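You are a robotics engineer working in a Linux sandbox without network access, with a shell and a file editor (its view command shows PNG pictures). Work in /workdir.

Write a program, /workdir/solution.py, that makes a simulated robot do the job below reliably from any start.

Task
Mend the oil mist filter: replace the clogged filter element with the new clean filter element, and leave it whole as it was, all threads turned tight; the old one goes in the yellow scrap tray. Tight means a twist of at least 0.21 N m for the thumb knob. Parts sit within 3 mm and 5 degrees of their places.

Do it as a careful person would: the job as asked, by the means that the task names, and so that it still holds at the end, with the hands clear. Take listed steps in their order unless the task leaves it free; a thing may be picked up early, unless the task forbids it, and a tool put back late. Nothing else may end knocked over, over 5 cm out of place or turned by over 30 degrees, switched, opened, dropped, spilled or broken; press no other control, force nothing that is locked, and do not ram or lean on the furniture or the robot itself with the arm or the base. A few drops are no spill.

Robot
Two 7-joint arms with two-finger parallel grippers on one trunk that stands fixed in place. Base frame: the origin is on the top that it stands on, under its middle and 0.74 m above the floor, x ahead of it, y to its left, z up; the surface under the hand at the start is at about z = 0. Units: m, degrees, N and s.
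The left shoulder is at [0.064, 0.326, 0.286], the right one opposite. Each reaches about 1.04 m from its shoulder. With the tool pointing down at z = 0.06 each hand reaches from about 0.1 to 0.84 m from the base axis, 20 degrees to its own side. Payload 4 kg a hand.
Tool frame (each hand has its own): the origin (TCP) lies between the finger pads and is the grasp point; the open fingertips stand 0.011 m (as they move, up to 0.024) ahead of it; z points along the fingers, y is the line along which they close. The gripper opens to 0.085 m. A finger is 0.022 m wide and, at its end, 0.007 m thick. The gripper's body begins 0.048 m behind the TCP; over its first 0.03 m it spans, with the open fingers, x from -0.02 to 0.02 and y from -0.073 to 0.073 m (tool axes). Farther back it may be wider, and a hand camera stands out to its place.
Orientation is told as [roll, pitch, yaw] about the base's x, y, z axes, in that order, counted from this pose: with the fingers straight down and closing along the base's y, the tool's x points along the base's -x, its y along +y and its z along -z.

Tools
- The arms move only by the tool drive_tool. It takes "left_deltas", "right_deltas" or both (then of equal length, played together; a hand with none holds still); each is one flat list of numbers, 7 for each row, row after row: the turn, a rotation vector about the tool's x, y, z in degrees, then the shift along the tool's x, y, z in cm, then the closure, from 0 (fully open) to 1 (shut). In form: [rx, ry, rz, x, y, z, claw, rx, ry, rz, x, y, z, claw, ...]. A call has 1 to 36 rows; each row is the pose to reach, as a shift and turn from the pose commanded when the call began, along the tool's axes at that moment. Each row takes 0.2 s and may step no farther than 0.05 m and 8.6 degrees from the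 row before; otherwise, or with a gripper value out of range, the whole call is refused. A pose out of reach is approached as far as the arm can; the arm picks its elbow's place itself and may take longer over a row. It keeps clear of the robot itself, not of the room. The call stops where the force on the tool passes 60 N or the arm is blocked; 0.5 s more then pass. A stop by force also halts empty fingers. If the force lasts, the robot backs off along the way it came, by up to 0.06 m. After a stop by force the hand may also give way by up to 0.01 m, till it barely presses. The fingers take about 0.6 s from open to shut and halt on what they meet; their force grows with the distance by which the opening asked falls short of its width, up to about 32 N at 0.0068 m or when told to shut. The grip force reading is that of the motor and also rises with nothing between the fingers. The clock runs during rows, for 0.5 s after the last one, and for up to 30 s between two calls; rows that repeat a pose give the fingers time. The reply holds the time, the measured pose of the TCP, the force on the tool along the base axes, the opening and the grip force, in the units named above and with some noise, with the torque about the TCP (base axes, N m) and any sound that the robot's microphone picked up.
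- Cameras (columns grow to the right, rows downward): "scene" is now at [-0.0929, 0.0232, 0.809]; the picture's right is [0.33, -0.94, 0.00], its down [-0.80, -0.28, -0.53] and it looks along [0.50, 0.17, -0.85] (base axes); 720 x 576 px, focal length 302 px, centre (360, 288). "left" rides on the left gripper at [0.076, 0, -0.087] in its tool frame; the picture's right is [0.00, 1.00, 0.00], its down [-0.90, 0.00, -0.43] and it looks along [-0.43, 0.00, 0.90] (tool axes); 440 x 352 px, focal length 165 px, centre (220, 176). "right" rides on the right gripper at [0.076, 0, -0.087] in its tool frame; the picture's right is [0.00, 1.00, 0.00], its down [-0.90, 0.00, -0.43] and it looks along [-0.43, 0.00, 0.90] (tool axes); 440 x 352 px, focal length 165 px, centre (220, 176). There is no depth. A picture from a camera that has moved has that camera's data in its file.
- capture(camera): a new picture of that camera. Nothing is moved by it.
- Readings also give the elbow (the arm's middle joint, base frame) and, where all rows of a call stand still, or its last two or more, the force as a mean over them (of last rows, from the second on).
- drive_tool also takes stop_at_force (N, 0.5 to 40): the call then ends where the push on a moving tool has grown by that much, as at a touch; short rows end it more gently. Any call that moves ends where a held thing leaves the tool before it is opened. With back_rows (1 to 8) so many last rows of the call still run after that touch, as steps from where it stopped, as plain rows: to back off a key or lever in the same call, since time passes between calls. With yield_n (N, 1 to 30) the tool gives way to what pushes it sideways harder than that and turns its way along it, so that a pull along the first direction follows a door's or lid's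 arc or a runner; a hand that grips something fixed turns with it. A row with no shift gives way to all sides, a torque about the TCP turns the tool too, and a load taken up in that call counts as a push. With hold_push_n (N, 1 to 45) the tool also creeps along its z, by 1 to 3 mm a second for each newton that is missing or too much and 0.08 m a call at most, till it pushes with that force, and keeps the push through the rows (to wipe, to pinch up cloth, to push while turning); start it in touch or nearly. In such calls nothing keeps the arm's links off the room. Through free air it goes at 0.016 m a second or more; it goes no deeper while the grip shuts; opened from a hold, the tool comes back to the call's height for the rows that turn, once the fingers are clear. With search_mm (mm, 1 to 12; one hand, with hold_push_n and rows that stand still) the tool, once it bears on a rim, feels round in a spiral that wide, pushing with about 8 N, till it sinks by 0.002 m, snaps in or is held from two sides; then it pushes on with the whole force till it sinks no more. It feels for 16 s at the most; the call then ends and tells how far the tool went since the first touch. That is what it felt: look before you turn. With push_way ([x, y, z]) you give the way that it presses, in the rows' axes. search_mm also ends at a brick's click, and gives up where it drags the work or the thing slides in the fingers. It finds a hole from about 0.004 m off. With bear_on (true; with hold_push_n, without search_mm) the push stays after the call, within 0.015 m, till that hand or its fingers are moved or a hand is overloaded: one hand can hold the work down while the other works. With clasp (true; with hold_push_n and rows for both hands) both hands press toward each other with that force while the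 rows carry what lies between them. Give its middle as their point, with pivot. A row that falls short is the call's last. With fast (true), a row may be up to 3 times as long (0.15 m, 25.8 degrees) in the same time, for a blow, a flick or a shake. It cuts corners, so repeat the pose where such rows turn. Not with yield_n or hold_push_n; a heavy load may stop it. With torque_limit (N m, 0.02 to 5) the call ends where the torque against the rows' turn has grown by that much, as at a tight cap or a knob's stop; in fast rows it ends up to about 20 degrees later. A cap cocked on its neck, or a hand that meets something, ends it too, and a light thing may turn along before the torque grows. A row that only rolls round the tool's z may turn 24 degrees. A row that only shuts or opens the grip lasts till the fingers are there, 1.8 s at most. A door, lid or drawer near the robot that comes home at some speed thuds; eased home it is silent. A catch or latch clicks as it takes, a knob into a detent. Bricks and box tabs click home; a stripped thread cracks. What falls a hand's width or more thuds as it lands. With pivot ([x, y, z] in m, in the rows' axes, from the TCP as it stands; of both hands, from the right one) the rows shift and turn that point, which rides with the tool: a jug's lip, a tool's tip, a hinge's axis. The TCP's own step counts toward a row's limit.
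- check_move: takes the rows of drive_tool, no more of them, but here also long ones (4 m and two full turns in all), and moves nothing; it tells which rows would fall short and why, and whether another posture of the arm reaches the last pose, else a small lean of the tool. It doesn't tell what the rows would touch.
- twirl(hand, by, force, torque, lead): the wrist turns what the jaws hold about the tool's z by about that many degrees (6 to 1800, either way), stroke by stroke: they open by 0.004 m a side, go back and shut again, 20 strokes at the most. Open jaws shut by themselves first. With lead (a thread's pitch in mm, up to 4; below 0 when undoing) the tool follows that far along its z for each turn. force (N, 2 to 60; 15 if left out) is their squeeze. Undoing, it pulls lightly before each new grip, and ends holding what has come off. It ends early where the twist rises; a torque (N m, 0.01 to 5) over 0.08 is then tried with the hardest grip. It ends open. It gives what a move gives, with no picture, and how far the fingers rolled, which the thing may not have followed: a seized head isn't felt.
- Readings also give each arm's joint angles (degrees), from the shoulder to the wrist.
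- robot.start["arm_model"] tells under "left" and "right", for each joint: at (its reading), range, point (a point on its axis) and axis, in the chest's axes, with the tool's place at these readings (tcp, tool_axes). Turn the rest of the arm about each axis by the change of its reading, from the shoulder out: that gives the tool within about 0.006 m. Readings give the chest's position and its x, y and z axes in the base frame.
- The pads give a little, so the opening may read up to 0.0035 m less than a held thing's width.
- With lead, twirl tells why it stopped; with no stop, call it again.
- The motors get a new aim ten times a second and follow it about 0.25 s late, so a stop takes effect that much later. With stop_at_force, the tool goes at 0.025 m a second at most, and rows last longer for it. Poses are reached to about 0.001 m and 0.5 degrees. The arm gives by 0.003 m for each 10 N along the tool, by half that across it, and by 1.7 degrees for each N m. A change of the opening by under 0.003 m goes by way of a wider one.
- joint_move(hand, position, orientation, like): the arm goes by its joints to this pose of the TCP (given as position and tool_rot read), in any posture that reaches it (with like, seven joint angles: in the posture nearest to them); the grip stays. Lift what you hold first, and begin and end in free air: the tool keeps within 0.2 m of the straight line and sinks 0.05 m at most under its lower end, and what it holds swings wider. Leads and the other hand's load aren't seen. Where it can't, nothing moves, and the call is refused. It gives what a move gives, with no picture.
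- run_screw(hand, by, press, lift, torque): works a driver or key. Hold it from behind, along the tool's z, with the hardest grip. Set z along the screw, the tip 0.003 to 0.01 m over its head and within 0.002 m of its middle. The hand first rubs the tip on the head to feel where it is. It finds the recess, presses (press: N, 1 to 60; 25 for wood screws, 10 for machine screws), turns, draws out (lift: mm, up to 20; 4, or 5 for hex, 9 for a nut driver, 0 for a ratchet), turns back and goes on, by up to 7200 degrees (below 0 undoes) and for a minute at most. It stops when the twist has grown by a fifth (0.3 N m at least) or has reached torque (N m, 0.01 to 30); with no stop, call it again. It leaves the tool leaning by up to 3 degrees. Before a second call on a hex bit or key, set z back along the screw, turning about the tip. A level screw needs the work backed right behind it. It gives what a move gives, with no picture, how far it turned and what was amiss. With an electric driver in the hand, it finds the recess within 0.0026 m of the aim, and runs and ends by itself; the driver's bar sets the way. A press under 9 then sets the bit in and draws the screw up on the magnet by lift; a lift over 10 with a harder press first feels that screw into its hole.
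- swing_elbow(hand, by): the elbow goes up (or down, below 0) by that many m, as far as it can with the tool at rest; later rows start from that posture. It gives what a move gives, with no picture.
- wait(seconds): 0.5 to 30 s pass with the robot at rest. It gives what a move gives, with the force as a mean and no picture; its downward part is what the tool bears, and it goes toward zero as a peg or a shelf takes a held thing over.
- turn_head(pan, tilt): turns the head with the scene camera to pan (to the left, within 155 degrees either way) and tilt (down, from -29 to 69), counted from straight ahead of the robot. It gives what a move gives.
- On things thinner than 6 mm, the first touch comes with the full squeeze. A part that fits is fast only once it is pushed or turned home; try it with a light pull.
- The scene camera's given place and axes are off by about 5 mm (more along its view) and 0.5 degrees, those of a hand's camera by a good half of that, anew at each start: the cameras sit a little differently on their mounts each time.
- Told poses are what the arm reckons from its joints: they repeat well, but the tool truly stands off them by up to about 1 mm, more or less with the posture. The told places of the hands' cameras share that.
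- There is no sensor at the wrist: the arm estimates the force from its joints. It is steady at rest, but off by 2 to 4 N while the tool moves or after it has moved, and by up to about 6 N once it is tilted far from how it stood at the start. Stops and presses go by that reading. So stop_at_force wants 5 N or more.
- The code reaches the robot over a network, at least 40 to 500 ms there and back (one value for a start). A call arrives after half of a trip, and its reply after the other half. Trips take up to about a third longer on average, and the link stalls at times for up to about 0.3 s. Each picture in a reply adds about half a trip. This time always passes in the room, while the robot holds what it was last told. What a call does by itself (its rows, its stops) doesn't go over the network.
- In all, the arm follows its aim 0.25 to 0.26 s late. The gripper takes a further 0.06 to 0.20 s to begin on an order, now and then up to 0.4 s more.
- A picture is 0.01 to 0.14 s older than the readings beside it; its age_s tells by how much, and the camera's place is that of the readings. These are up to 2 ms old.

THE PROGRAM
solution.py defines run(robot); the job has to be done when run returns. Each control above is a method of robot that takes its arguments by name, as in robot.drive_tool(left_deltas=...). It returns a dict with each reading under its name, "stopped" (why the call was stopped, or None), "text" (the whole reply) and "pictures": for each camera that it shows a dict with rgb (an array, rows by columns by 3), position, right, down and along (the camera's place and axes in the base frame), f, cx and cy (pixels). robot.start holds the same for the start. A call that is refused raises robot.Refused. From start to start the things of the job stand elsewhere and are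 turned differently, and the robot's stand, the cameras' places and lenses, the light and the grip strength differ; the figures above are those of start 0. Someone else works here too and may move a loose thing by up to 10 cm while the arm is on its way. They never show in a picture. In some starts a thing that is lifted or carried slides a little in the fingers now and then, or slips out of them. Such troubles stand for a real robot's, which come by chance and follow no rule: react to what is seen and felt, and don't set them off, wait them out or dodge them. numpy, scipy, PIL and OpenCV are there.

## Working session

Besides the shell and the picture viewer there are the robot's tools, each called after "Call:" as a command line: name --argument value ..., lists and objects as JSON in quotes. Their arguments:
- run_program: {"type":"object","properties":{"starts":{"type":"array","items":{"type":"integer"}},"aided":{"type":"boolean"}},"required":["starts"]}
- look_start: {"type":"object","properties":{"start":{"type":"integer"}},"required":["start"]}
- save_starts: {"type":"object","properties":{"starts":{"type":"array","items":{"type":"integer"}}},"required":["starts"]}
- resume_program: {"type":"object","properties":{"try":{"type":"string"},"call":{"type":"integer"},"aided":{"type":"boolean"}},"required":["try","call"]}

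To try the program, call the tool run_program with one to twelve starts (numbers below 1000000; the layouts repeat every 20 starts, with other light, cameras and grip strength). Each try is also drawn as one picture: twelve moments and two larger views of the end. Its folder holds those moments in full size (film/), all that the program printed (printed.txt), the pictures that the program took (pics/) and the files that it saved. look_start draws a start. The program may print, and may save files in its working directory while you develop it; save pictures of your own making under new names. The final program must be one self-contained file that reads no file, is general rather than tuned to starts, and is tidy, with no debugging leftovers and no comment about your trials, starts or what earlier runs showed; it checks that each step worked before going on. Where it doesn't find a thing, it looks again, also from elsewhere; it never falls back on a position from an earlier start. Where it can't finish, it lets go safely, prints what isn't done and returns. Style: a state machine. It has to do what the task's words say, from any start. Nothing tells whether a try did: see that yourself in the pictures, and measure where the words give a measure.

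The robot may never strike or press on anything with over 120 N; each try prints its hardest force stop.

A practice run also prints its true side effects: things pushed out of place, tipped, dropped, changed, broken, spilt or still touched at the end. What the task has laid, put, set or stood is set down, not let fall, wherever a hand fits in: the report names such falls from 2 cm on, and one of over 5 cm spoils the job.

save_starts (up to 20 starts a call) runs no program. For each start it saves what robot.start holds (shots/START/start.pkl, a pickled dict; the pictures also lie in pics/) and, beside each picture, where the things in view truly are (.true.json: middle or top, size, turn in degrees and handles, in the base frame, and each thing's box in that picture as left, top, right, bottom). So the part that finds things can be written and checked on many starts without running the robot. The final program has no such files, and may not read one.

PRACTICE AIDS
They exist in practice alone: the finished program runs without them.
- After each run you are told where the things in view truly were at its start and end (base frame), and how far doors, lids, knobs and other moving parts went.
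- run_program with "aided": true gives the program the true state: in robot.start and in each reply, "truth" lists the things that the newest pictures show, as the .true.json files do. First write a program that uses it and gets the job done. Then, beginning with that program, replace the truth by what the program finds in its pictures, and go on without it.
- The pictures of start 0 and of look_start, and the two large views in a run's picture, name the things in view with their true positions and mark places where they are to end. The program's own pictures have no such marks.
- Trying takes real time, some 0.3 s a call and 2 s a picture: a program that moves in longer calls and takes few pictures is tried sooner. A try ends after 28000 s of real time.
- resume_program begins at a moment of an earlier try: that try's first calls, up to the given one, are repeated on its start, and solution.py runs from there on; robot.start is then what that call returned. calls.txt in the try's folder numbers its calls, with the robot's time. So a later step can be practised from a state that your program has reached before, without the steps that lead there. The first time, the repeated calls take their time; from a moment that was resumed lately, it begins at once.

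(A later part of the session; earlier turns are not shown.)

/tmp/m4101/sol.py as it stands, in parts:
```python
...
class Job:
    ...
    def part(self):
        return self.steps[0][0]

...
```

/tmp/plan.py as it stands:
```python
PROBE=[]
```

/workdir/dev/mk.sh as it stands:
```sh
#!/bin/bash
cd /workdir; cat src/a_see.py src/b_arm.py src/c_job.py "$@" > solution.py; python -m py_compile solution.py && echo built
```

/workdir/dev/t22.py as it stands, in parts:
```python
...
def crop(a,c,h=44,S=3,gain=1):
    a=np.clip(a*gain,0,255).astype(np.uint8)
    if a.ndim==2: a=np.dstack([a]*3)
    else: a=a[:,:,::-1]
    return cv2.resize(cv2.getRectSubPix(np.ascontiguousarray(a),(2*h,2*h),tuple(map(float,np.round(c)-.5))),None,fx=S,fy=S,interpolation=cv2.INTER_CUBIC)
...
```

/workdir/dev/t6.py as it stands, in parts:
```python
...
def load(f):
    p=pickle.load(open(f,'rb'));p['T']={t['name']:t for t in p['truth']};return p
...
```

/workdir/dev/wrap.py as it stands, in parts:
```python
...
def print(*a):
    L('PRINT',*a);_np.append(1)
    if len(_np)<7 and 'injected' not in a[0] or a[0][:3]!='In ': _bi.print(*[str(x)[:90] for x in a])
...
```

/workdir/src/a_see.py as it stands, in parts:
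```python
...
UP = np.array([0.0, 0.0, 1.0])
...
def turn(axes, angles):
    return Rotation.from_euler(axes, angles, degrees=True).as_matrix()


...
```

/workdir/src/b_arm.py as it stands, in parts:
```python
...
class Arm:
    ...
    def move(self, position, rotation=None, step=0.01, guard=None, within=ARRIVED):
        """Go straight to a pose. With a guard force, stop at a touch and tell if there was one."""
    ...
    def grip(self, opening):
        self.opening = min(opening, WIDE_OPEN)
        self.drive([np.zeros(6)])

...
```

View /workdir/v/ends.png

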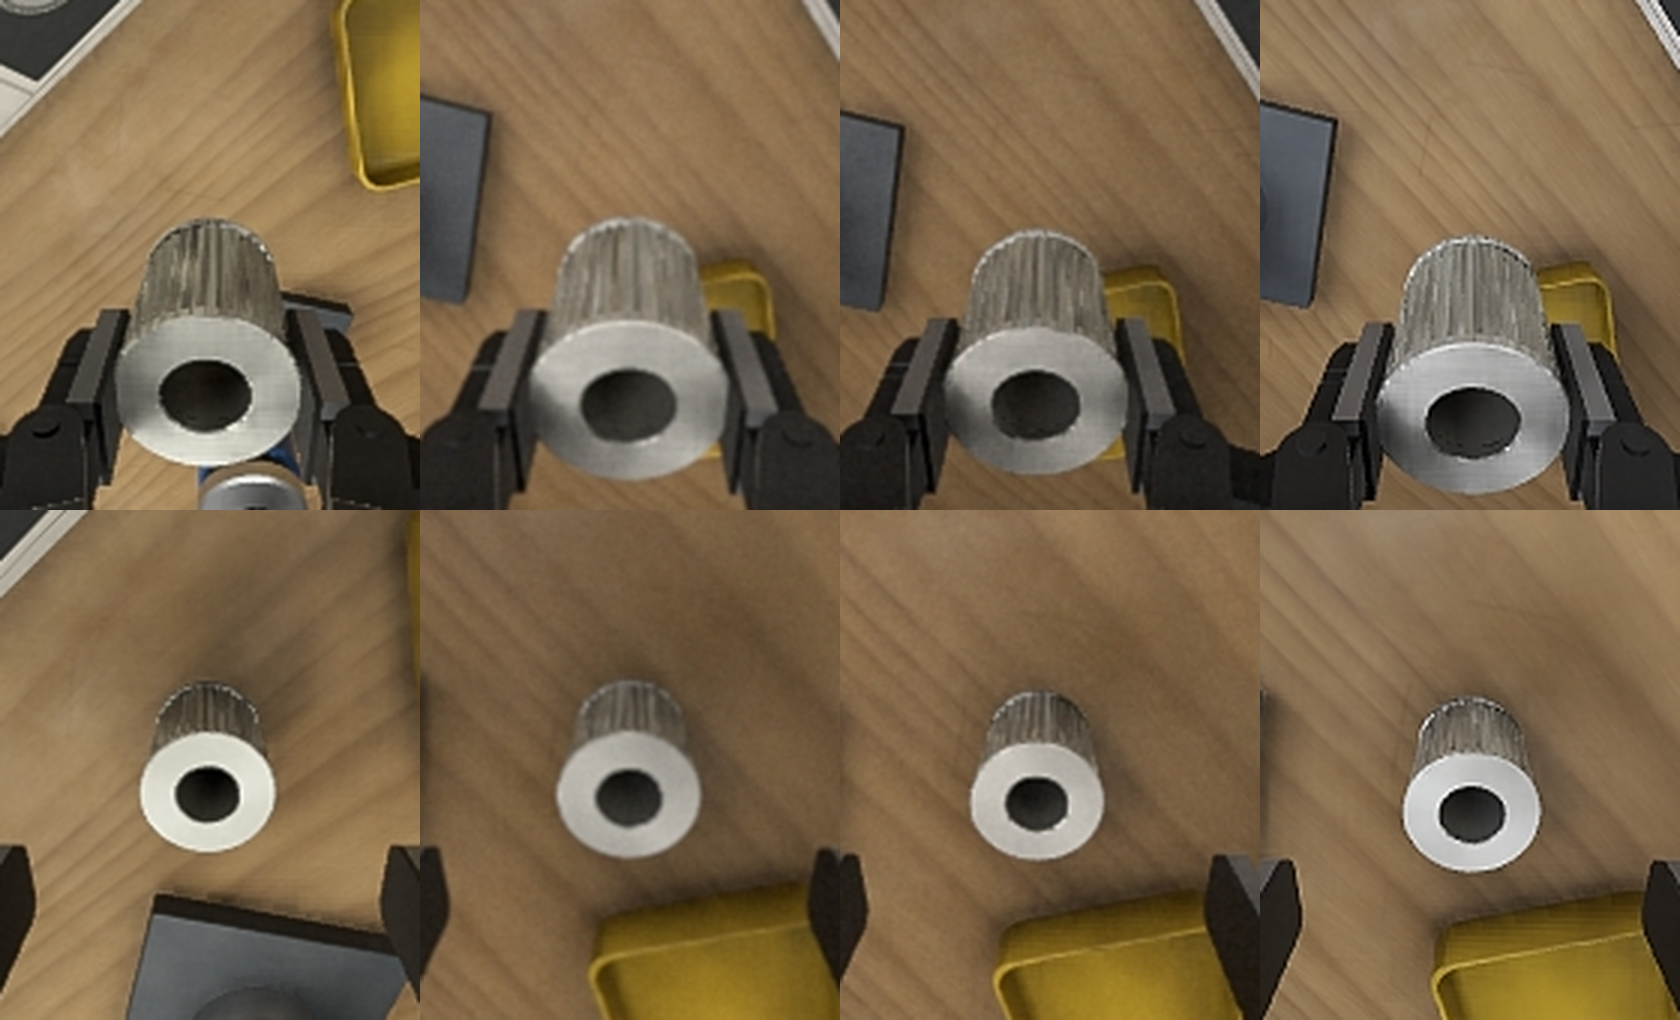

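```bash
cd /workdir && cat > dev/droop.py <<'E'

_setup0=setup
def setup(j,p):
    _setup0(j,p)
    j.steps=j.steps[:1]
    g=j.grasp;done=[]
    key=int(abs(p.start['pictures']['scene']['rgb'].astype(float).mean())*1000)%3
    def grasp():
        nxt=g()
        if not done:
            done.append(1);a=j.arm;P,R=a.position,a.rotation
            ang,up=[(30,0.0),(30,0.006),(35,0.004)][key];_bi.print('inject droop',90-ang,up)
            R2=R@turn('y',ang);P2=j.part.centre+0.014*UP-(0.011+up)*R2[:,2]
            a.grip(0.06);a.move(P2,R2);a.grip(0);a.move(P2+0.08*UP);a.move(P+0.1*UP,R)
            j.hold=np.array([-0.013,0,0.011]),turn('y',90)
        return nxt
    j.grasp=grasp
E
dev/mk.sh dev/wrap.py dev/faults.py /tmp/plan.py dev/droop.py
```

```text
built
```

Call:
run_program --starts '[4,6,16,17]' --aided true

```text
start 4: the program ran to its end; ended at 240 s after 124 calls; force stops 0; side effects: none; picture: runs/045_start4/film.png
truly, at the start (base frame, m): filter stand middle [0.306, 0.116, 0.073], turned -87.0 degrees; clean filter element middle [0.214, 0.401, 0.028], turned -70.0 degrees; filter housing middle [0.306, 0.116, 0.078], turned -87.0 degrees; charcoal disc middle [0.306, 0.116, 0.124], turned -87.0 degrees; vent hood middle [0.306, 0.116, 0.131], turned -87.0 degrees; thumb knob middle [0.306, 0.116, 0.146], turned -87.0 degrees; scrap tray top [0.361, -0.086, 0.004], turned -114.0 degrees; filter leaflet middle [0.599, 0.212, 0.133], turned -93.0 degrees; yellow scrap tray middle [0.361, -0.086, 0.015], turned -114.0 degrees; spares board middle [0.302, 0.478, 0.008], turned -94.0 degrees
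truly, at the end (base frame, m): filter stand middle [0.306, 0.116, 0.073], turned -87.0 degrees; clean filter element middle [0.242, -0.039, 0.028], turned -169.0 degrees; filter housing middle [0.306, 0.116, 0.078], turned -87.0 degrees; charcoal disc middle [0.306, 0.116, 0.124], turned -87.0 degrees; vent hood middle [0.306, 0.116, 0.131], turned -87.0 degrees; thumb knob middle [0.306, 0.116, 0.146], turned -87.0 degrees; scrap tray top [0.361, -0.086, 0.004], turned -114.0 degrees; spares board middle [0.302, 0.478, 0.008], turned -94.0 degrees; yellow scrap tray middle [0.361, -0.086, 0.015], turned -114.0 degrees
inject droop 55 0.004
In turn_up: the second hand missed the clean filter element
The filter is whole and tight, with the clean element; the old one is in the tray.
124 calls 174 s: survey calibrate remap search study agl turn_up recover set_down study agl turn_up set_down | finish

start 6: the program ran to its end; ended at 137 s after 70 calls; force stops 0; side effects: none; picture: runs/045_start6/film.png
truly, at the start (base frame, m): filter stand middle [0.343, 0.25, 0.073], turned -95.0 degrees; clean filter element middle [0.332, 0.448, 0.028], turned 12.0 degrees; filter housing middle [0.343, 0.25, 0.078], turned -95.0 degrees; charcoal disc middle [0.343, 0.25, 0.124], turned -95.0 degrees; vent hood middle [0.343, 0.25, 0.131], turned -95.0 degrees; thumb knob middle [0.343, 0.25, 0.146], turned -95.0 degrees; scrap tray top [0.372, -0.064, 0.004], turned -121.0 degrees; yellow scrap tray middle [0.372, -0.064, 0.015], turned -121.0 degrees; spares board middle [0.308, 0.56, 0.008], turned -83.0 degrees; filter leaflet middle [0.586, 0.305, 0.133], turned -93.0 degrees
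truly, at the end (base frame, m): filter stand middle [0.343, 0.25, 0.073], turned -95.0 degrees; clean filter element middle [0.399, 0.103, 0.028], turned -18.0 degrees; filter housing middle [0.343, 0.25, 0.078], turned -95.0 degrees; vent hood middle [0.343, 0.25, 0.131], turned -95.0 degrees; thumb knob middle [0.343, 0.25, 0.146], turned -95.0 degrees; scrap tray top [0.372, -0.064, 0.004], turned -121.0 degrees; spares board middle [0.308, 0.56, 0.008], turned -83.0 degrees; yellow scrap tray middle [0.372, -0.064, 0.015], turned -121.0 degrees
inject droop 60 0.0
In grasp: the left arm fell short of its aim
The filter is whole and tight, with the clean element; the old one is in the tray.
70 calls 93 s: survey calibrate remap search study approach grasp recover study S finish

start 16: the program ran to its end; ended at 261 s after 119 calls; force stops 0; side effects: none; picture: runs/045_start16/film.png
truly, at the start (base frame, m): filter stand middle [0.244, 0.15, 0.073], turned -144.0 degrees; clean filter element middle [0.389, 0.388, 0.028], turned 95.0 degrees; filter housing middle [0.244, 0.15, 0.078], turned -144.0 degrees; vent hood middle [0.244, 0.15, 0.131], turned -144.0 degrees; thumb knob middle [0.244, 0.15, 0.146], turned -144.0 degrees; scrap tray top [0.348, -0.09, 0.004], turned -114.0 degrees; yellow scrap tray middle [0.348, -0.09, 0.015], turned -114.0 degrees; spares board middle [0.331, 0.512, 0.008], turned -84.0 degrees; filter leaflet middle [0.617, 0.189, 0.133], turned -88.0 degrees
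truly, at the end (base frame, m): filter stand middle [0.244, 0.15, 0.073], turned -144.0 degrees; clean filter element middle [0.386, 0.085, 0.028], turned -21.0 degrees; filter housing middle [0.244, 0.15, 0.078], turned -144.0 degrees; vent hood middle [0.244, 0.15, 0.131], turned -144.0 degrees; thumb knob middle [0.244, 0.15, 0.146], turned -144.0 degrees; scrap tray top [0.348, -0.09, 0.004], turned -114.0 degrees; spares board middle [0.331, 0.512, 0.008], turned -84.0 degrees; yellow scrap tray middle [0.348, -0.09, 0.015], turned -114.0 degrees
inject droop 60 0.0
In turn_up: a part left the fingers
The filter is whole and tight, with the clean element; the old one is in the tray.
119 calls 176 s: survey calibrate remap search study agl turn_up recover set_down study agl turn_up set_down | finish

start 17: the program ran to its end; ended at 248 s after 120 calls; force stops 0; side effects: none; picture: runs/045_start17/film.png
truly, at the start (base frame, m): filter stand middle [0.227, 0.169, 0.073], turned -109.0 degrees; clean filter element middle [0.231, 0.392, 0.028], turned 3.0 degrees; filter housing middle [0.227, 0.169, 0.078], turned -109.0 degrees; vent hood middle [0.227, 0.169, 0.131], turned -109.0 degrees; thumb knob middle [0.227, 0.169, 0.146], turned -109.0 degrees; scrap tray top [0.254, -0.082, 0.004], turned -90.0 degrees; spares board middle [0.27, 0.507, 0.008], turned -96.0 degrees; yellow scrap tray middle [0.254, -0.082, 0.015], turned -90.0 degrees; filter leaflet middle [0.558, 0.235, 0.133], turned -93.0 degrees
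truly, at the end (base frame, m): filter stand middle [0.227, 0.169, 0.073], turned -109.0 degrees; clean filter element middle [0.359, 0.082, 0.028], turned 125.0 degrees; filter housing middle [0.227, 0.169, 0.078], turned -109.0 degrees; vent hood middle [0.227, 0.169, 0.131], turned -109.0 degrees; thumb knob middle [0.227, 0.169, 0.146], turned -109.0 degrees; scrap tray top [0.254, -0.082, 0.004], turned -90.0 degrees; spares board middle [0.27, 0.507, 0.008], turned -96.0 degrees; yellow scrap tray middle [0.254, -0.082, 0.015], turned -90.0 degrees
inject droop 55 0.004
In turn_up: the second hand missed the clean filter element
The filter is whole and tight, with the clean element; the old one is in the tray.
120 calls 175 s: survey calibrate remap search study agl turn_up recover set_down study agl turn_up set_down | finish
```

```bash
cd /workdir && for s in 4 16 17; do echo "=== $s"; n=$(grep -n "^== SET_DOWN" runs/045_start$s/log.txt | head -1 | cut -d: -f1); sed -n "$((n)),$((n+14))p" runs/045_start$s/log.txt | grep -E "capture|stop_at" | sed -E 's/\(\[[^]]*\], [0-9]+\)//' | cut -c1-130; done; echo; grep -B4 "PRINT In grasp" runs/045_start6/log.txt | cut -c1-260
```

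```text
=== 4
72   capture right true [0.154, 0.172, 0.206] [0.169, 0.243] tilt 57 yaw -74.0 stand [0.306, 0.116] -87.0
74    R drive  stop_at_force=5.0 -> t 152 [0.1541, 0.173, 0.0533] [0.1, 0.0, -100.4] F [-0.1, -1.8, 0.7] Tz 0.16 w 0.0406 j3 -23 s
75    R drive  stop_at_force=5.0 -> t 153 [0.1543, 0.173, 0.0533] [0.2, 0.0, -100.4] F [-0.9, -1.5, -1.7] Tz 0.21 w 0.0406 j3 -23 
79   capture right true [0.157, 0.187, 0.021] [-0.005, 0.047] tilt 90 yaw -10.0 stand [0.306, 0.116] -87.0
=== 16
65   capture left true [0.405, 0.071, 0.21] [0.173, 0.246] tilt 58 yaw 45.0 stand [0.244, 0.15] -144.0
67    L drive  stop_at_force=5.0 -> t 150 [0.4014, 0.0742, 0.0494] [-0.1, -0.1, 143.0] F [-0.8, 0.0, 2.7] Tz 0.14 w 0.0405 j3 -23 
68    L drive  stop_at_force=5.0 -> t 152 [0.4013, 0.0743, 0.0494] [-0.1, -0.1, 143.0] F [-1.9, -0.4, 0.7] Tz 0.15 w 0.0405 j3 -23
72   capture left true [0.417, 0.063, 0.021] [-0.005, 0.047] tilt 90 yaw 53.0 stand [0.244, 0.15] -144.0
=== 17
69   capture right true [0.363, 0.086, 0.207] [0.172, 0.242] tilt 64 yaw -29.0 stand [0.227, 0.169] -109.0
71    R drive  stop_at_force=5.0 -> t 156 [0.3674, 0.0918, 0.0505] [-0.1, -0.3, -125.9] F [0.1, -0.8, 0.7] Tz 0.09 w 0.0405 j3 -1 
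72    R drive  stop_at_force=5.0 -> t 158 [0.3675, 0.092, 0.0505] [-0.1, -0.2, -125.9] F [0.3, -0.4, 0.5] Tz 0.05 w 0.0405 j3 -1 s
76   capture right true [0.369, 0.094, 0.02] [-0.005, 0.046] tilt 90 yaw -35.0 stand [0.227, 0.169] -109.0
79   capture right true [0.369, 0.094, 0.02] [-0.005, 0.046] tilt 90 yaw -35.0 stand [0.227, 0.169] -109.0

38    L drive ([0.0, 0.0, 0.0, 0.0, 0.0, 0.0, 1.0], 1) -> t 78 [0.3319, 0.4504, 0.0544] [-0.2, 0.3, -156.3] F [-1.0, 1.2, -0.6] Tz 0.01 w 0.0406 j3 -7  ["left joints allow a turn about the tool's z of: [250.0, -250.0]"]
39    L drive ([0.0, 0.0, 0.0, 0.0, 0.0, 0.0, 0.29], 1) -> t 79 [0.3319, 0.4504, 0.0543] [-0.2, 0.3, -156.3] F [-0.8, 1.7, -1.1] Tz -0.03 w 0.0608 j3 -7  ["left joints allow a turn about the tool's z of: [250.0, -250.0]"]
40    L drive ([-0.0, 30.0, 0.0, -0.51, -0.01, 0.28, 0.29], 5) -> t 80 [0.3308, 0.4501, 0.0536] [0.0, 11.8, -156.2] F [-1.1, -0.3, 1.2] Tz -0.02 w 0.0608 j3 1  ['left hand out of reach, approached as far as the arm can: row 3 (row 3: joint 4 at its end (1 is a
41    L drive ([0.15, 18.5, 0.16, -0.43, 0.01, 0.12, 0.29], 3) -> t 81 [0.3308, 0.4501, 0.0535] [0.0, 11.7, -156.2] F [-1.1, -0.3, -0.2] Tz 0.0 w 0.0608 j3 1  ['left hand out of reach, approached as far as the arm can: row 1 (row 1: joint 4 at its end (1 is at
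PRINT In grasp: the left arm fell short of its aim
```

```bash
cd /workdir && dev/mk.sh && cp solution.py old/sol046.py && rm -rf old/src046 && cp -r src old/src046 && md5sum solution.py && diff old/sol036.py solution.py; awk 'length>100' solution.py | wc -l; export OMP_NUM_THREADS=1; timeout 300 python -W ignore dev/mock.py 0 1 | tail -4 | cut -c1-200
```

```text
built
e062a3cc1e475425685f879581a483b2  solution.py
1271c1271
<         arm.move(position + 0.032 * UP, rotation, step=0.012)
---
>         arm.move(position + (0.032 + self.droop()) * UP, rotation, step=0.012)
1274c1274
<         if arm.position[2] > position[2] + 0.022:
---
>         if arm.position[2] > position[2] + 0.022 + self.droop():
1456a1457,1462
>     def droop(self):
>         """How much lower a part that is held lying may hang, should it swing in the fingers."""
>         (offset, attitude), radius = self.hold, self.part.diameter / 2
>         free_end = self.part.height / 2 + abs(offset @ attitude[:, 2])
>         return 0 if on_end(attitude) else np.hypot(free_end, radius) - radius
> 
1461c1467,1468
<         return CLEAR_HEIGHT + self.hold[0][2] + half_height(self.part, self.hold[1]) + 0.002
---
>         hang = self.hold[0][2] + half_height(self.part, self.hold[1]) + self.droop()
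>         return CLEAR_HEIGHT + hang + 0.002
0
The filter is whole and tight, with the clean element; the old one is in the tray.
0 () OK 346 calls 2 jm 18 s survey calibrate remap search study agl set_down | approach unscrew lift set_down | agl set_down | agl set_down | agl set_down | agl set_down | agl set_down | agl mount che
The filter is whole and tight, with the clean element; the old one is in the tray.
1 () OK 367 calls 2 jm 17 s survey calibrate remap search study agl turn_up set_down | approach unscrew lift set_down | agl set_down | agl set_down | agl set_down | agl set_down | agl set_down | agl m
```

Call:
run_program --starts '[400,401,402,403,404,405,406,407,408,409,410,421]'

```text
start 400: the program ran to its end; ended at 878 s after 422 calls; force stops 0; side effects: none; picture: runs/046_start400/film.png
truly, at the start (base frame, m): filter stand middle [0.258, 0.086, 0.073], turned -46.0 degrees; clean filter element middle [0.408, 0.378, 0.028], turned -168.0 degrees; filter housing middle [0.258, 0.086, 0.078], turned -46.0 degrees; charcoal disc middle [0.258, 0.086, 0.124], turned -46.0 degrees; vent hood middle [0.258, 0.086, 0.131], turned -46.0 degrees; thumb knob middle [0.258, 0.086, 0.146], turned -46.0 degrees; scrap tray top [0.361, -0.146, 0.004], turned -103.0 degrees; yellow scrap tray middle [0.361, -0.146, 0.015], turned -103.0 degrees; filter leaflet middle [0.594, 0.138, 0.133], turned -96.0 degrees; spares board middle [0.309, 0.406, 0.008], turned -56.0 degrees
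truly, at the end (base frame, m): filter stand middle [0.258, 0.086, 0.073], turned -46.0 degrees; seal disc middle [0.258, 0.087, 0.107], turned -94.0 degrees; filter housing middle [0.258, 0.087, 0.078], turned -35.0 degrees; charcoal disc middle [0.258, 0.086, 0.124], turned -45.0 degrees; vent hood middle [0.258, 0.086, 0.131], turned -46.0 degrees; thumb knob middle [0.258, 0.086, 0.146], turned -138.0 degrees; clogged filter element middle [0.357, -0.148, 0.032], turned -79.0 degrees; scrap tray top [0.361, -0.146, 0.004], turned -103.0 degrees; yellow scrap tray middle [0.361, -0.146, 0.015], turned -103.0 degrees; spares board middle [0.309, 0.406, 0.008], turned -56.0 degrees
In grasp: the seal disc is not in the fingers
In mount: a part left the fingers
The filter is whole and tight, with the clean element; the old one is in the tray.

start 401: the program ran to its end; ended at 853 s after 381 calls; force stops 0; side effects: none; picture: runs/046_start401/film.png
truly, at the start (base frame, m): filter stand middle [0.246, 0.137, 0.073], turned -144.0 degrees; clean filter element middle [0.376, 0.346, 0.02], turned -107.0 degrees; filter housing middle [0.246, 0.137, 0.078], turned -144.0 degrees; charcoal disc middle [0.246, 0.137, 0.124], turned -144.0 degrees; vent hood middle [0.246, 0.137, 0.131], turned -144.0 degrees; thumb knob middle [0.246, 0.137, 0.146], turned -144.0 degrees; scrap tray top [0.322, -0.096, 0.004], turned -117.0 degrees; yellow scrap tray middle [0.322, -0.096, 0.015], turned -117.0 degrees; filter leaflet middle [0.569, 0.182, 0.133], turned -92.0 degrees; spares board middle [0.277, 0.402, 0.008], turned -102.0 degrees
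truly, at the end (base frame, m): filter stand middle [0.246, 0.137, 0.073], turned -144.0 degrees; clean filter element middle [0.246, 0.138, 0.074], turned -7.0 degrees; filter housing middle [0.246, 0.138, 0.078], turned -145.0 degrees; vent hood middle [0.246, 0.138, 0.131], turned -144.0 degrees; thumb knob middle [0.246, 0.137, 0.146], turned 95.0 degrees; clogged filter element middle [0.32, -0.097, 0.032], turned -171.0 degrees; scrap tray top [0.322, -0.096, 0.004], turned -117.0 degrees; yellow scrap tray middle [0.322, -0.096, 0.015], turned -117.0 degrees; spares board middle [0.277, 0.402, 0.008], turned -102.0 degrees
The filter is whole and tight, with the clean element; the old one is in the tray.

start 402: the program ran to its end; ended at 772 s after 387 calls; force stops 0; side effects: none; picture: runs/046_start402/film.png
truly, at the start (base frame, m): filter stand middle [0.194, 0.116, 0.073], turned -62.0 degrees; clean filter element middle [0.299, 0.448, 0.043], turned -43.0 degrees; filter housing middle [0.194, 0.116, 0.078], turned -62.0 degrees; vent hood middle [0.194, 0.116, 0.131], turned -62.0 degrees; thumb knob middle [0.194, 0.116, 0.146], turned -62.0 degrees; scrap tray top [0.342, -0.137, 0.004], turned -101.0 degrees; filter leaflet middle [0.582, 0.078, 0.133], turned -90.0 degrees; yellow scrap tray middle [0.342, -0.137, 0.015], turned -101.0 degrees; spares board middle [0.339, 0.399, 0.008], turned -102.0 degrees
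truly, at the end (base frame, m): filter stand middle [0.194, 0.116, 0.073], turned -62.0 degrees; clean filter element middle [0.193, 0.116, 0.074], turned -122.0 degrees; filter housing middle [0.194, 0.116, 0.078], turned -61.0 degrees; charcoal disc middle [0.195, 0.116, 0.124], turned -61.0 degrees; vent hood middle [0.195, 0.116, 0.131], turned -7.0 degrees; thumb knob middle [0.194, 0.116, 0.146], turned -139.0 degrees; clogged filter element middle [0.336, -0.135, 0.032], turned -101.0 degrees; scrap tray top [0.342, -0.137, 0.004], turned -101.0 degrees; yellow scrap tray middle [0.342, -0.137, 0.015], turned -101.0 degrees; spares board middle [0.339, 0.399, 0.008], turned -102.0 degrees; filter leaflet middle [0.582, 0.078, 0.133], turned -90.0 degrees
In lift: a part left the fingers
In lift: a part left the fingers
The filter is whole and tight, with the clean element; the old one is in the tray.

start 403: the program ran to its end; ended at 807 s after 365 calls; force stops 0; side effects: none; picture: runs/046_start403/film.png
truly, at the start (base frame, m): filter stand middle [0.239, 0.078, 0.073], turned -30.0 degrees; clean filter element middle [0.256, 0.322, 0.028], turned 55.0 degrees; filter housing middle [0.239, 0.078, 0.078], turned -30.0 degrees; vent hood middle [0.239, 0.078, 0.131], turned -30.0 degrees; thumb knob middle [0.239, 0.078, 0.146], turned -30.0 degrees; scrap tray top [0.205, -0.149, 0.004], turned -100.0 degrees; filter leaflet middle [0.503, 0.195, 0.133], turned -83.0 degrees; yellow scrap tray middle [0.205, -0.149, 0.015], turned -100.0 degrees; spares board middle [0.231, 0.453, 0.008], turned -74.0 degrees
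truly, at the end (base frame, m): filter stand middle [0.239, 0.078, 0.073], turned -30.0 degrees; clean filter element middle [0.24, 0.079, 0.074], turned 48.0 degrees; filter housing middle [0.239, 0.078, 0.078], turned -33.0 degrees; charcoal disc middle [0.24, 0.078, 0.124], turned -39.0 degrees; vent hood middle [0.24, 0.078, 0.131], turned -6.0 degrees; thumb knob middle [0.239, 0.078, 0.146], turned -127.0 degrees; clogged filter element middle [0.204, -0.129, 0.032], turned -42.0 degrees; scrap tray top [0.205, -0.149, 0.004], turned -100.0 degrees; spares board middle [0.231, 0.453, 0.008], turned -74.0 degrees; yellow scrap tray middle [0.205, -0.149, 0.015], turned -100.0 degrees
In set_down: a part left the fingers
In lift: a part left the fingers
The filter is whole and tight, with the clean element; the old one is in the tray.

start 404: the program ran to its end; ended at 756 s after 360 calls; force stops 0; side effects: none; picture: runs/046_start404/film.png
truly, at the start (base frame, m): filter stand middle [0.306, 0.116, 0.073], turned -87.0 degrees; clean filter element middle [0.214, 0.401, 0.028], turned -70.0 degrees; filter housing middle [0.306, 0.116, 0.078], turned -87.0 degrees; charcoal disc middle [0.306, 0.116, 0.124], turned -87.0 degrees; vent hood middle [0.306, 0.116, 0.131], turned -87.0 degrees; thumb knob middle [0.306, 0.116, 0.146], turned -87.0 degrees; scrap tray top [0.361, -0.086, 0.004], turned -114.0 degrees; yellow scrap tray middle [0.361, -0.086, 0.015], turned -114.0 degrees; filter leaflet middle [0.599, 0.212, 0.133], turned -93.0 degrees; spares board middle [0.302, 0.478, 0.008], turned -94.0 degrees
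truly, at the end (base frame, m): filter stand middle [0.306, 0.116, 0.073], turned -87.0 degrees; clean filter element middle [0.306, 0.116, 0.074], turned -102.0 degrees; filter housing middle [0.306, 0.116, 0.078], turned -84.0 degrees; charcoal disc middle [0.306, 0.115, 0.124], turned -87.0 degrees; vent hood middle [0.306, 0.115, 0.131], turned -87.0 degrees; thumb knob middle [0.306, 0.116, 0.146], turned -177.0 degrees; clogged filter element middle [0.361, -0.084, 0.032], turned -104.0 degrees; scrap tray top [0.361, -0.086, 0.004], turned -114.0 degrees; spares board middle [0.302, 0.478, 0.008], turned -94.0 degrees; yellow scrap tray middle [0.361, -0.086, 0.015], turned -114.0 degrees
The filter is whole and tight, with the clean element; the old one is in the tray.

start 405: the program ran to its end; ended at 685 s after 352 calls; force stops 0; side effects: none; picture: runs/046_start405/film.png
truly, at the start (base frame, m): filter stand middle [0.219, 0.067, 0.073], turned -64.0 degrees; clean filter element middle [0.325, 0.221, 0.028], turned -88.0 degrees; filter housing middle [0.219, 0.067, 0.078], turned -64.0 degrees; vent hood middle [0.219, 0.067, 0.131], turned -64.0 degrees; thumb knob middle [0.219, 0.067, 0.146], turned -64.0 degrees; scrap tray top [0.294, -0.164, 0.004], turned -104.0 degrees; filter leaflet middle [0.536, 0.126, 0.133], turned -86.0 degrees; yellow scrap tray middle [0.294, -0.164, 0.015], turned -104.0 degrees; spares board middle [0.305, 0.364, 0.008], turned -70.0 degrees
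truly, at the end (base frame, m): filter stand middle [0.219, 0.068, 0.073], turned -64.0 degrees; clean filter element middle [0.219, 0.068, 0.074], turned -85.0 degrees; filter housing middle [0.219, 0.068, 0.078], turned -64.0 degrees; charcoal disc middle [0.219, 0.067, 0.124], turned -44.0 degrees; vent hood middle [0.219, 0.067, 0.131], turned -64.0 degrees; thumb knob middle [0.219, 0.068, 0.146], turned -142.0 degrees; clogged filter element middle [0.29, -0.164, 0.032], turned -98.0 degrees; scrap tray top [0.294, -0.164, 0.004], turned -104.0 degrees; yellow scrap tray middle [0.294, -0.164, 0.015], turned -104.0 degrees; spares board middle [0.305, 0.364, 0.008], turned -70.0 degrees; filter leaflet middle [0.536, 0.126, 0.133], turned -86.0 degrees
The filter is whole and tight, with the clean element; the old one is in the tray.

start 406: the program ran to its end; ended at 767 s after 362 calls; force stops 0; side effects: none; picture: runs/046_start406/film.png
truly, at the start (base frame, m): filter stand middle [0.343, 0.25, 0.073], turned -95.0 degrees; clean filter element middle [0.332, 0.448, 0.028], turned 12.0 degrees; filter housing middle [0.343, 0.25, 0.078], turned -95.0 degrees; charcoal disc middle [0.343, 0.25, 0.124], turned -95.0 degrees; vent hood middle [0.343, 0.25, 0.131], turned -95.0 degrees; thumb knob middle [0.343, 0.25, 0.146], turned -95.0 degrees; scrap tray top [0.372, -0.064, 0.004], turned -121.0 degrees; yellow scrap tray middle [0.372, -0.064, 0.015], turned -121.0 degrees; filter leaflet middle [0.586, 0.305, 0.133], turned -93.0 degrees; spares board middle [0.308, 0.56, 0.008], turned -83.0 degrees
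truly, at the end (base frame, m): filter stand middle [0.343, 0.25, 0.073], turned -95.0 degrees; clean filter element middle [0.342, 0.251, 0.074], turned -47.0 degrees; filter housing middle [0.343, 0.25, 0.078], turned -100.0 degrees; charcoal disc middle [0.343, 0.251, 0.124], turned -95.0 degrees; vent hood middle [0.342, 0.251, 0.131], turned -96.0 degrees; thumb knob middle [0.343, 0.25, 0.146], turned -174.0 degrees; clogged filter element middle [0.373, -0.063, 0.032], turned -119.0 degrees; scrap tray top [0.372, -0.064, 0.004], turned -121.0 degrees; spares board middle [0.308, 0.56, 0.008], turned -83.0 degrees; yellow scrap tray middle [0.372, -0.064, 0.015], turned -121.0 degrees
The filter is whole and tight, with the clean element; the old one is in the tray.

start 407: the program ran to its end; ended at 766 s after 376 calls; force stops 0; side effects: none; picture: runs/046_start407/film.png
truly, at the start (base frame, m): filter stand middle [0.238, 0.161, 0.073], turned -82.0 degrees; clean filter element middle [0.271, 0.387, 0.043], turned 150.0 degrees; filter housing middle [0.238, 0.161, 0.078], turned -82.0 degrees; charcoal disc middle [0.238, 0.161, 0.124], turned -82.0 degrees; vent hood middle [0.238, 0.161, 0.131], turned -82.0 degrees; thumb knob middle [0.238, 0.161, 0.146], turned -82.0 degrees; scrap tray top [0.289, -0.177, 0.004], turned -52.0 degrees; filter leaflet middle [0.543, 0.117, 0.133], turned -84.0 degrees; spares board middle [0.301, 0.357, 0.008], turned -79.0 degrees; yellow scrap tray middle [0.289, -0.177, 0.015], turned -52.0 degrees
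truly, at the end (base frame, m): filter stand middle [0.238, 0.161, 0.073], turned -82.0 degrees; clean filter element middle [0.239, 0.161, 0.074], turned 147.0 degrees; filter housing middle [0.239, 0.161, 0.078], turned -82.0 degrees; charcoal disc middle [0.239, 0.161, 0.124], turned -83.0 degrees; vent hood middle [0.239, 0.16, 0.131], turned -79.0 degrees; thumb knob middle [0.238, 0.161, 0.146], turned -166.0 degrees; clogged filter element middle [0.293, -0.176, 0.032], turned -119.0 degrees; scrap tray top [0.289, -0.177, 0.004], turned -52.0 degrees; yellow scrap tray middle [0.289, -0.177, 0.015], turned -52.0 degrees; spares board middle [0.301, 0.357, 0.008], turned -79.0 degrees; filter leaflet middle [0.543, 0.117, 0.133], turned -84.0 degrees
The filter is whole and tight, with the clean element; the old one is in the tray.

start 408: the program ran to its end; ended at 794 s after 356 calls; force stops 0; side effects: none; picture: runs/046_start408/film.png
truly, at the start (base frame, m): filter stand middle [0.236, 0.19, 0.073], turned -136.0 degrees; clean filter element middle [0.349, 0.458, 0.028], turned 95.0 degrees; filter housing middle [0.236, 0.19, 0.078], turned -136.0 degrees; charcoal disc middle [0.236, 0.19, 0.124], turned -136.0 degrees; vent hood middle [0.236, 0.19, 0.131], turned -136.0 degrees; thumb knob middle [0.236, 0.19, 0.146], turned -136.0 degrees; scrap tray top [0.322, -0.154, 0.004], turned -72.0 degrees; yellow scrap tray middle [0.322, -0.154, 0.015], turned -72.0 degrees; filter leaflet middle [0.603, 0.133, 0.133], turned -85.0 degrees; spares board middle [0.296, 0.383, 0.008], turned -64.0 degrees
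truly, at the end (base frame, m): filter stand middle [0.236, 0.191, 0.073], turned -136.0 degrees; clean filter element middle [0.237, 0.191, 0.074], turned 54.0 degrees; filter housing middle [0.236, 0.19, 0.078], turned -136.0 degrees; vent hood middle [0.236, 0.191, 0.131], turned -136.0 degrees; thumb knob middle [0.236, 0.191, 0.146], turned 136.0 degrees; clogged filter element middle [0.316, -0.158, 0.032], turned -173.0 degrees; scrap tray top [0.322, -0.154, 0.004], turned -72.0 degrees; yellow scrap tray middle [0.322, -0.154, 0.015], turned -72.0 degrees; spares board middle [0.296, 0.383, 0.008], turned -64.0 degrees
The filter is whole and tight, with the clean element; the old one is in the tray.

start 409: the program ran to its end; ended at 801 s after 379 calls; force stops 0; side effects: none; picture: runs/046_start409/film.png
truly, at the start (base frame, m): filter stand middle [0.206, 0.034, 0.073], turned -69.0 degrees; clean filter element middle [0.15, 0.24, 0.028], turned -142.0 degrees; filter housing middle [0.206, 0.034, 0.078], turned -69.0 degrees; vent hood middle [0.206, 0.034, 0.131], turned -69.0 degrees; thumb knob middle [0.206, 0.034, 0.146], turned -69.0 degrees; scrap tray top [0.213, -0.165, 0.004], turned -90.0 degrees; filter leaflet middle [0.521, 0.077, 0.133], turned -90.0 degrees; spares board middle [0.274, 0.393, 0.008], turned -117.0 degrees; yellow scrap tray middle [0.213, -0.165, 0.015], turned -90.0 degrees
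truly, at the end (base frame, m): filter stand middle [0.206, 0.034, 0.073], turned -69.0 degrees; filter housing middle [0.206, 0.034, 0.078], turned -69.0 degrees; charcoal disc middle [0.207, 0.034, 0.124], turned -68.0 degrees; vent hood middle [0.207, 0.034, 0.131], turned -69.0 degrees; thumb knob middle [0.206, 0.034, 0.146], turned -143.0 degrees; clogged filter element middle [0.231, -0.143, 0.032], turned -90.0 degrees; scrap tray top [0.213, -0.165, 0.004], turned -90.0 degrees; yellow scrap tray middle [0.213, -0.165, 0.015], turned -90.0 degrees; spares board middle [0.274, 0.393, 0.008], turned -117.0 degrees; filter leaflet middle [0.521, 0.077, 0.133], turned -90.0 degrees
In set_down: a part left the fingers
In grasp: the thumb knob is not in the fingers
The filter is whole and tight, with the clean element; the old one is in the tray.

start 410: the program ran to its end; ended at 760 s after 375 calls; force stops 0; side effects: none; picture: runs/046_start410/film.png
truly, at the start (base frame, m): filter stand middle [0.227, 0.231, 0.073], turned -47.0 degrees; clean filter element middle [0.355, 0.472, 0.043], turned -118.0 degrees; filter housing middle [0.227, 0.231, 0.078], turned -47.0 degrees; charcoal disc middle [0.227, 0.231, 0.124], turned -47.0 degrees; vent hood middle [0.227, 0.231, 0.131], turned -47.0 degrees; thumb knob middle [0.227, 0.231, 0.146], turned -47.0 degrees; scrap tray top [0.31, -0.14, 0.004], turned -100.0 degrees; yellow scrap tray middle [0.31, -0.14, 0.015], turned -100.0 degrees; filter leaflet middle [0.602, 0.152, 0.133], turned -98.0 degrees; spares board middle [0.325, 0.45, 0.008], turned -77.0 degrees
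truly, at the end (base frame, m): filter stand middle [0.227, 0.231, 0.073], turned -47.0 degrees; clean filter element middle [0.228, 0.231, 0.074], turned -178.0 degrees; filter housing middle [0.228, 0.231, 0.078], turned -47.0 degrees; vent hood middle [0.228, 0.231, 0.131], turned -48.0 degrees; thumb knob middle [0.227, 0.231, 0.146], turned 27.0 degrees; clogged filter element middle [0.314, -0.142, 0.032], turned -84.0 degrees; scrap tray top [0.31, -0.14, 0.004], turned -100.0 degrees; yellow scrap tray middle [0.31, -0.14, 0.015], turned -100.0 degrees; spares board middle [0.325, 0.45, 0.008], turned -77.0 degrees
The filter is whole and tight, with the clean element; the old one is in the tray.

start 421: the program ran to its end; ended at 926 s after 397 calls; force stops 0; side effects: none; picture: runs/046_start421/film.png
truly, at the start (base frame, m): filter stand middle [0.246, 0.137, 0.073], turned -144.0 degrees; clean filter element middle [0.376, 0.346, 0.02], turned -107.0 degrees; filter housing middle [0.246, 0.137, 0.078], turned -144.0 degrees; vent hood middle [0.246, 0.137, 0.131], turned -144.0 degrees; thumb knob middle [0.246, 0.137, 0.146], turned -144.0 degrees; scrap tray top [0.322, -0.096, 0.004], turned -117.0 degrees; yellow scrap tray middle [0.322, -0.096, 0.015], turned -117.0 degrees; filter leaflet middle [0.569, 0.182, 0.133], turned -92.0 degrees; spares board middle [0.277, 0.402, 0.008], turned -102.0 degrees
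truly, at the end (base frame, m): filter stand middle [0.246, 0.137, 0.073], turned -144.0 degrees; clean filter element middle [0.247, 0.138, 0.074], turned -7.0 degrees; filter housing middle [0.246, 0.137, 0.078], turned -124.0 degrees; vent hood middle [0.246, 0.138, 0.131], turned -147.0 degrees; thumb knob middle [0.246, 0.137, 0.146], turned 141.0 degrees; clogged filter element middle [0.321, -0.097, 0.032], turned -175.0 degrees; scrap tray top [0.322, -0.096, 0.004], turned -117.0 degrees; yellow scrap tray middle [0.322, -0.096, 0.015], turned -117.0 degrees; spares board middle [0.277, 0.402, 0.008], turned -102.0 degrees
In lift: the filter housing is not in the fingers
In set_down: a part left the fingers
The filter is whole and tight, with the clean element; the old one is in the tray.
```

```bash
cd /workdir && python - <<'E'
import glob, json, numpy as np
from PIL import Image, ImageDraw
rows=[]
for s,c in ((400,(0.258,0.086)),(409,(0.206,0.034))):
    row=[]
    for f in sorted(glob.glob(f'runs/046_start{s}/pics/*_right.json')):
        j=json.load(open(f));p=np.array(j['position'])
        if np.hypot(*(p[:2]-c))<0.085 and abs(p[2]-0.277)<0.004:
            d=np.array([*c,0.1])-p;z=d@j['along'];u=j['cx']+j['f']*(d@j['right'])/z;v=j['cy']+j['f']*(d@j['down'])/z
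            im=Image.open(f[:-4]+'png').convert('RGB').crop((int(u-55),int(v-65),int(u+55),int(v+65))).resize((220,260),Image.LANCZOS)
            ImageDraw.Draw(im).text((3,3),f'{s} {f[-14:-11]}',fill='yellow');row.append(im)
    rows.append(row[-7:])
m=Image.new('RGB',(220*7,520))
for r,row in enumerate(rows):
    for k,im in enumerate(row): m.paste(im,(220*k,260*r))
m.save('v/seat046.png')
E
```

```text
(no output)
```

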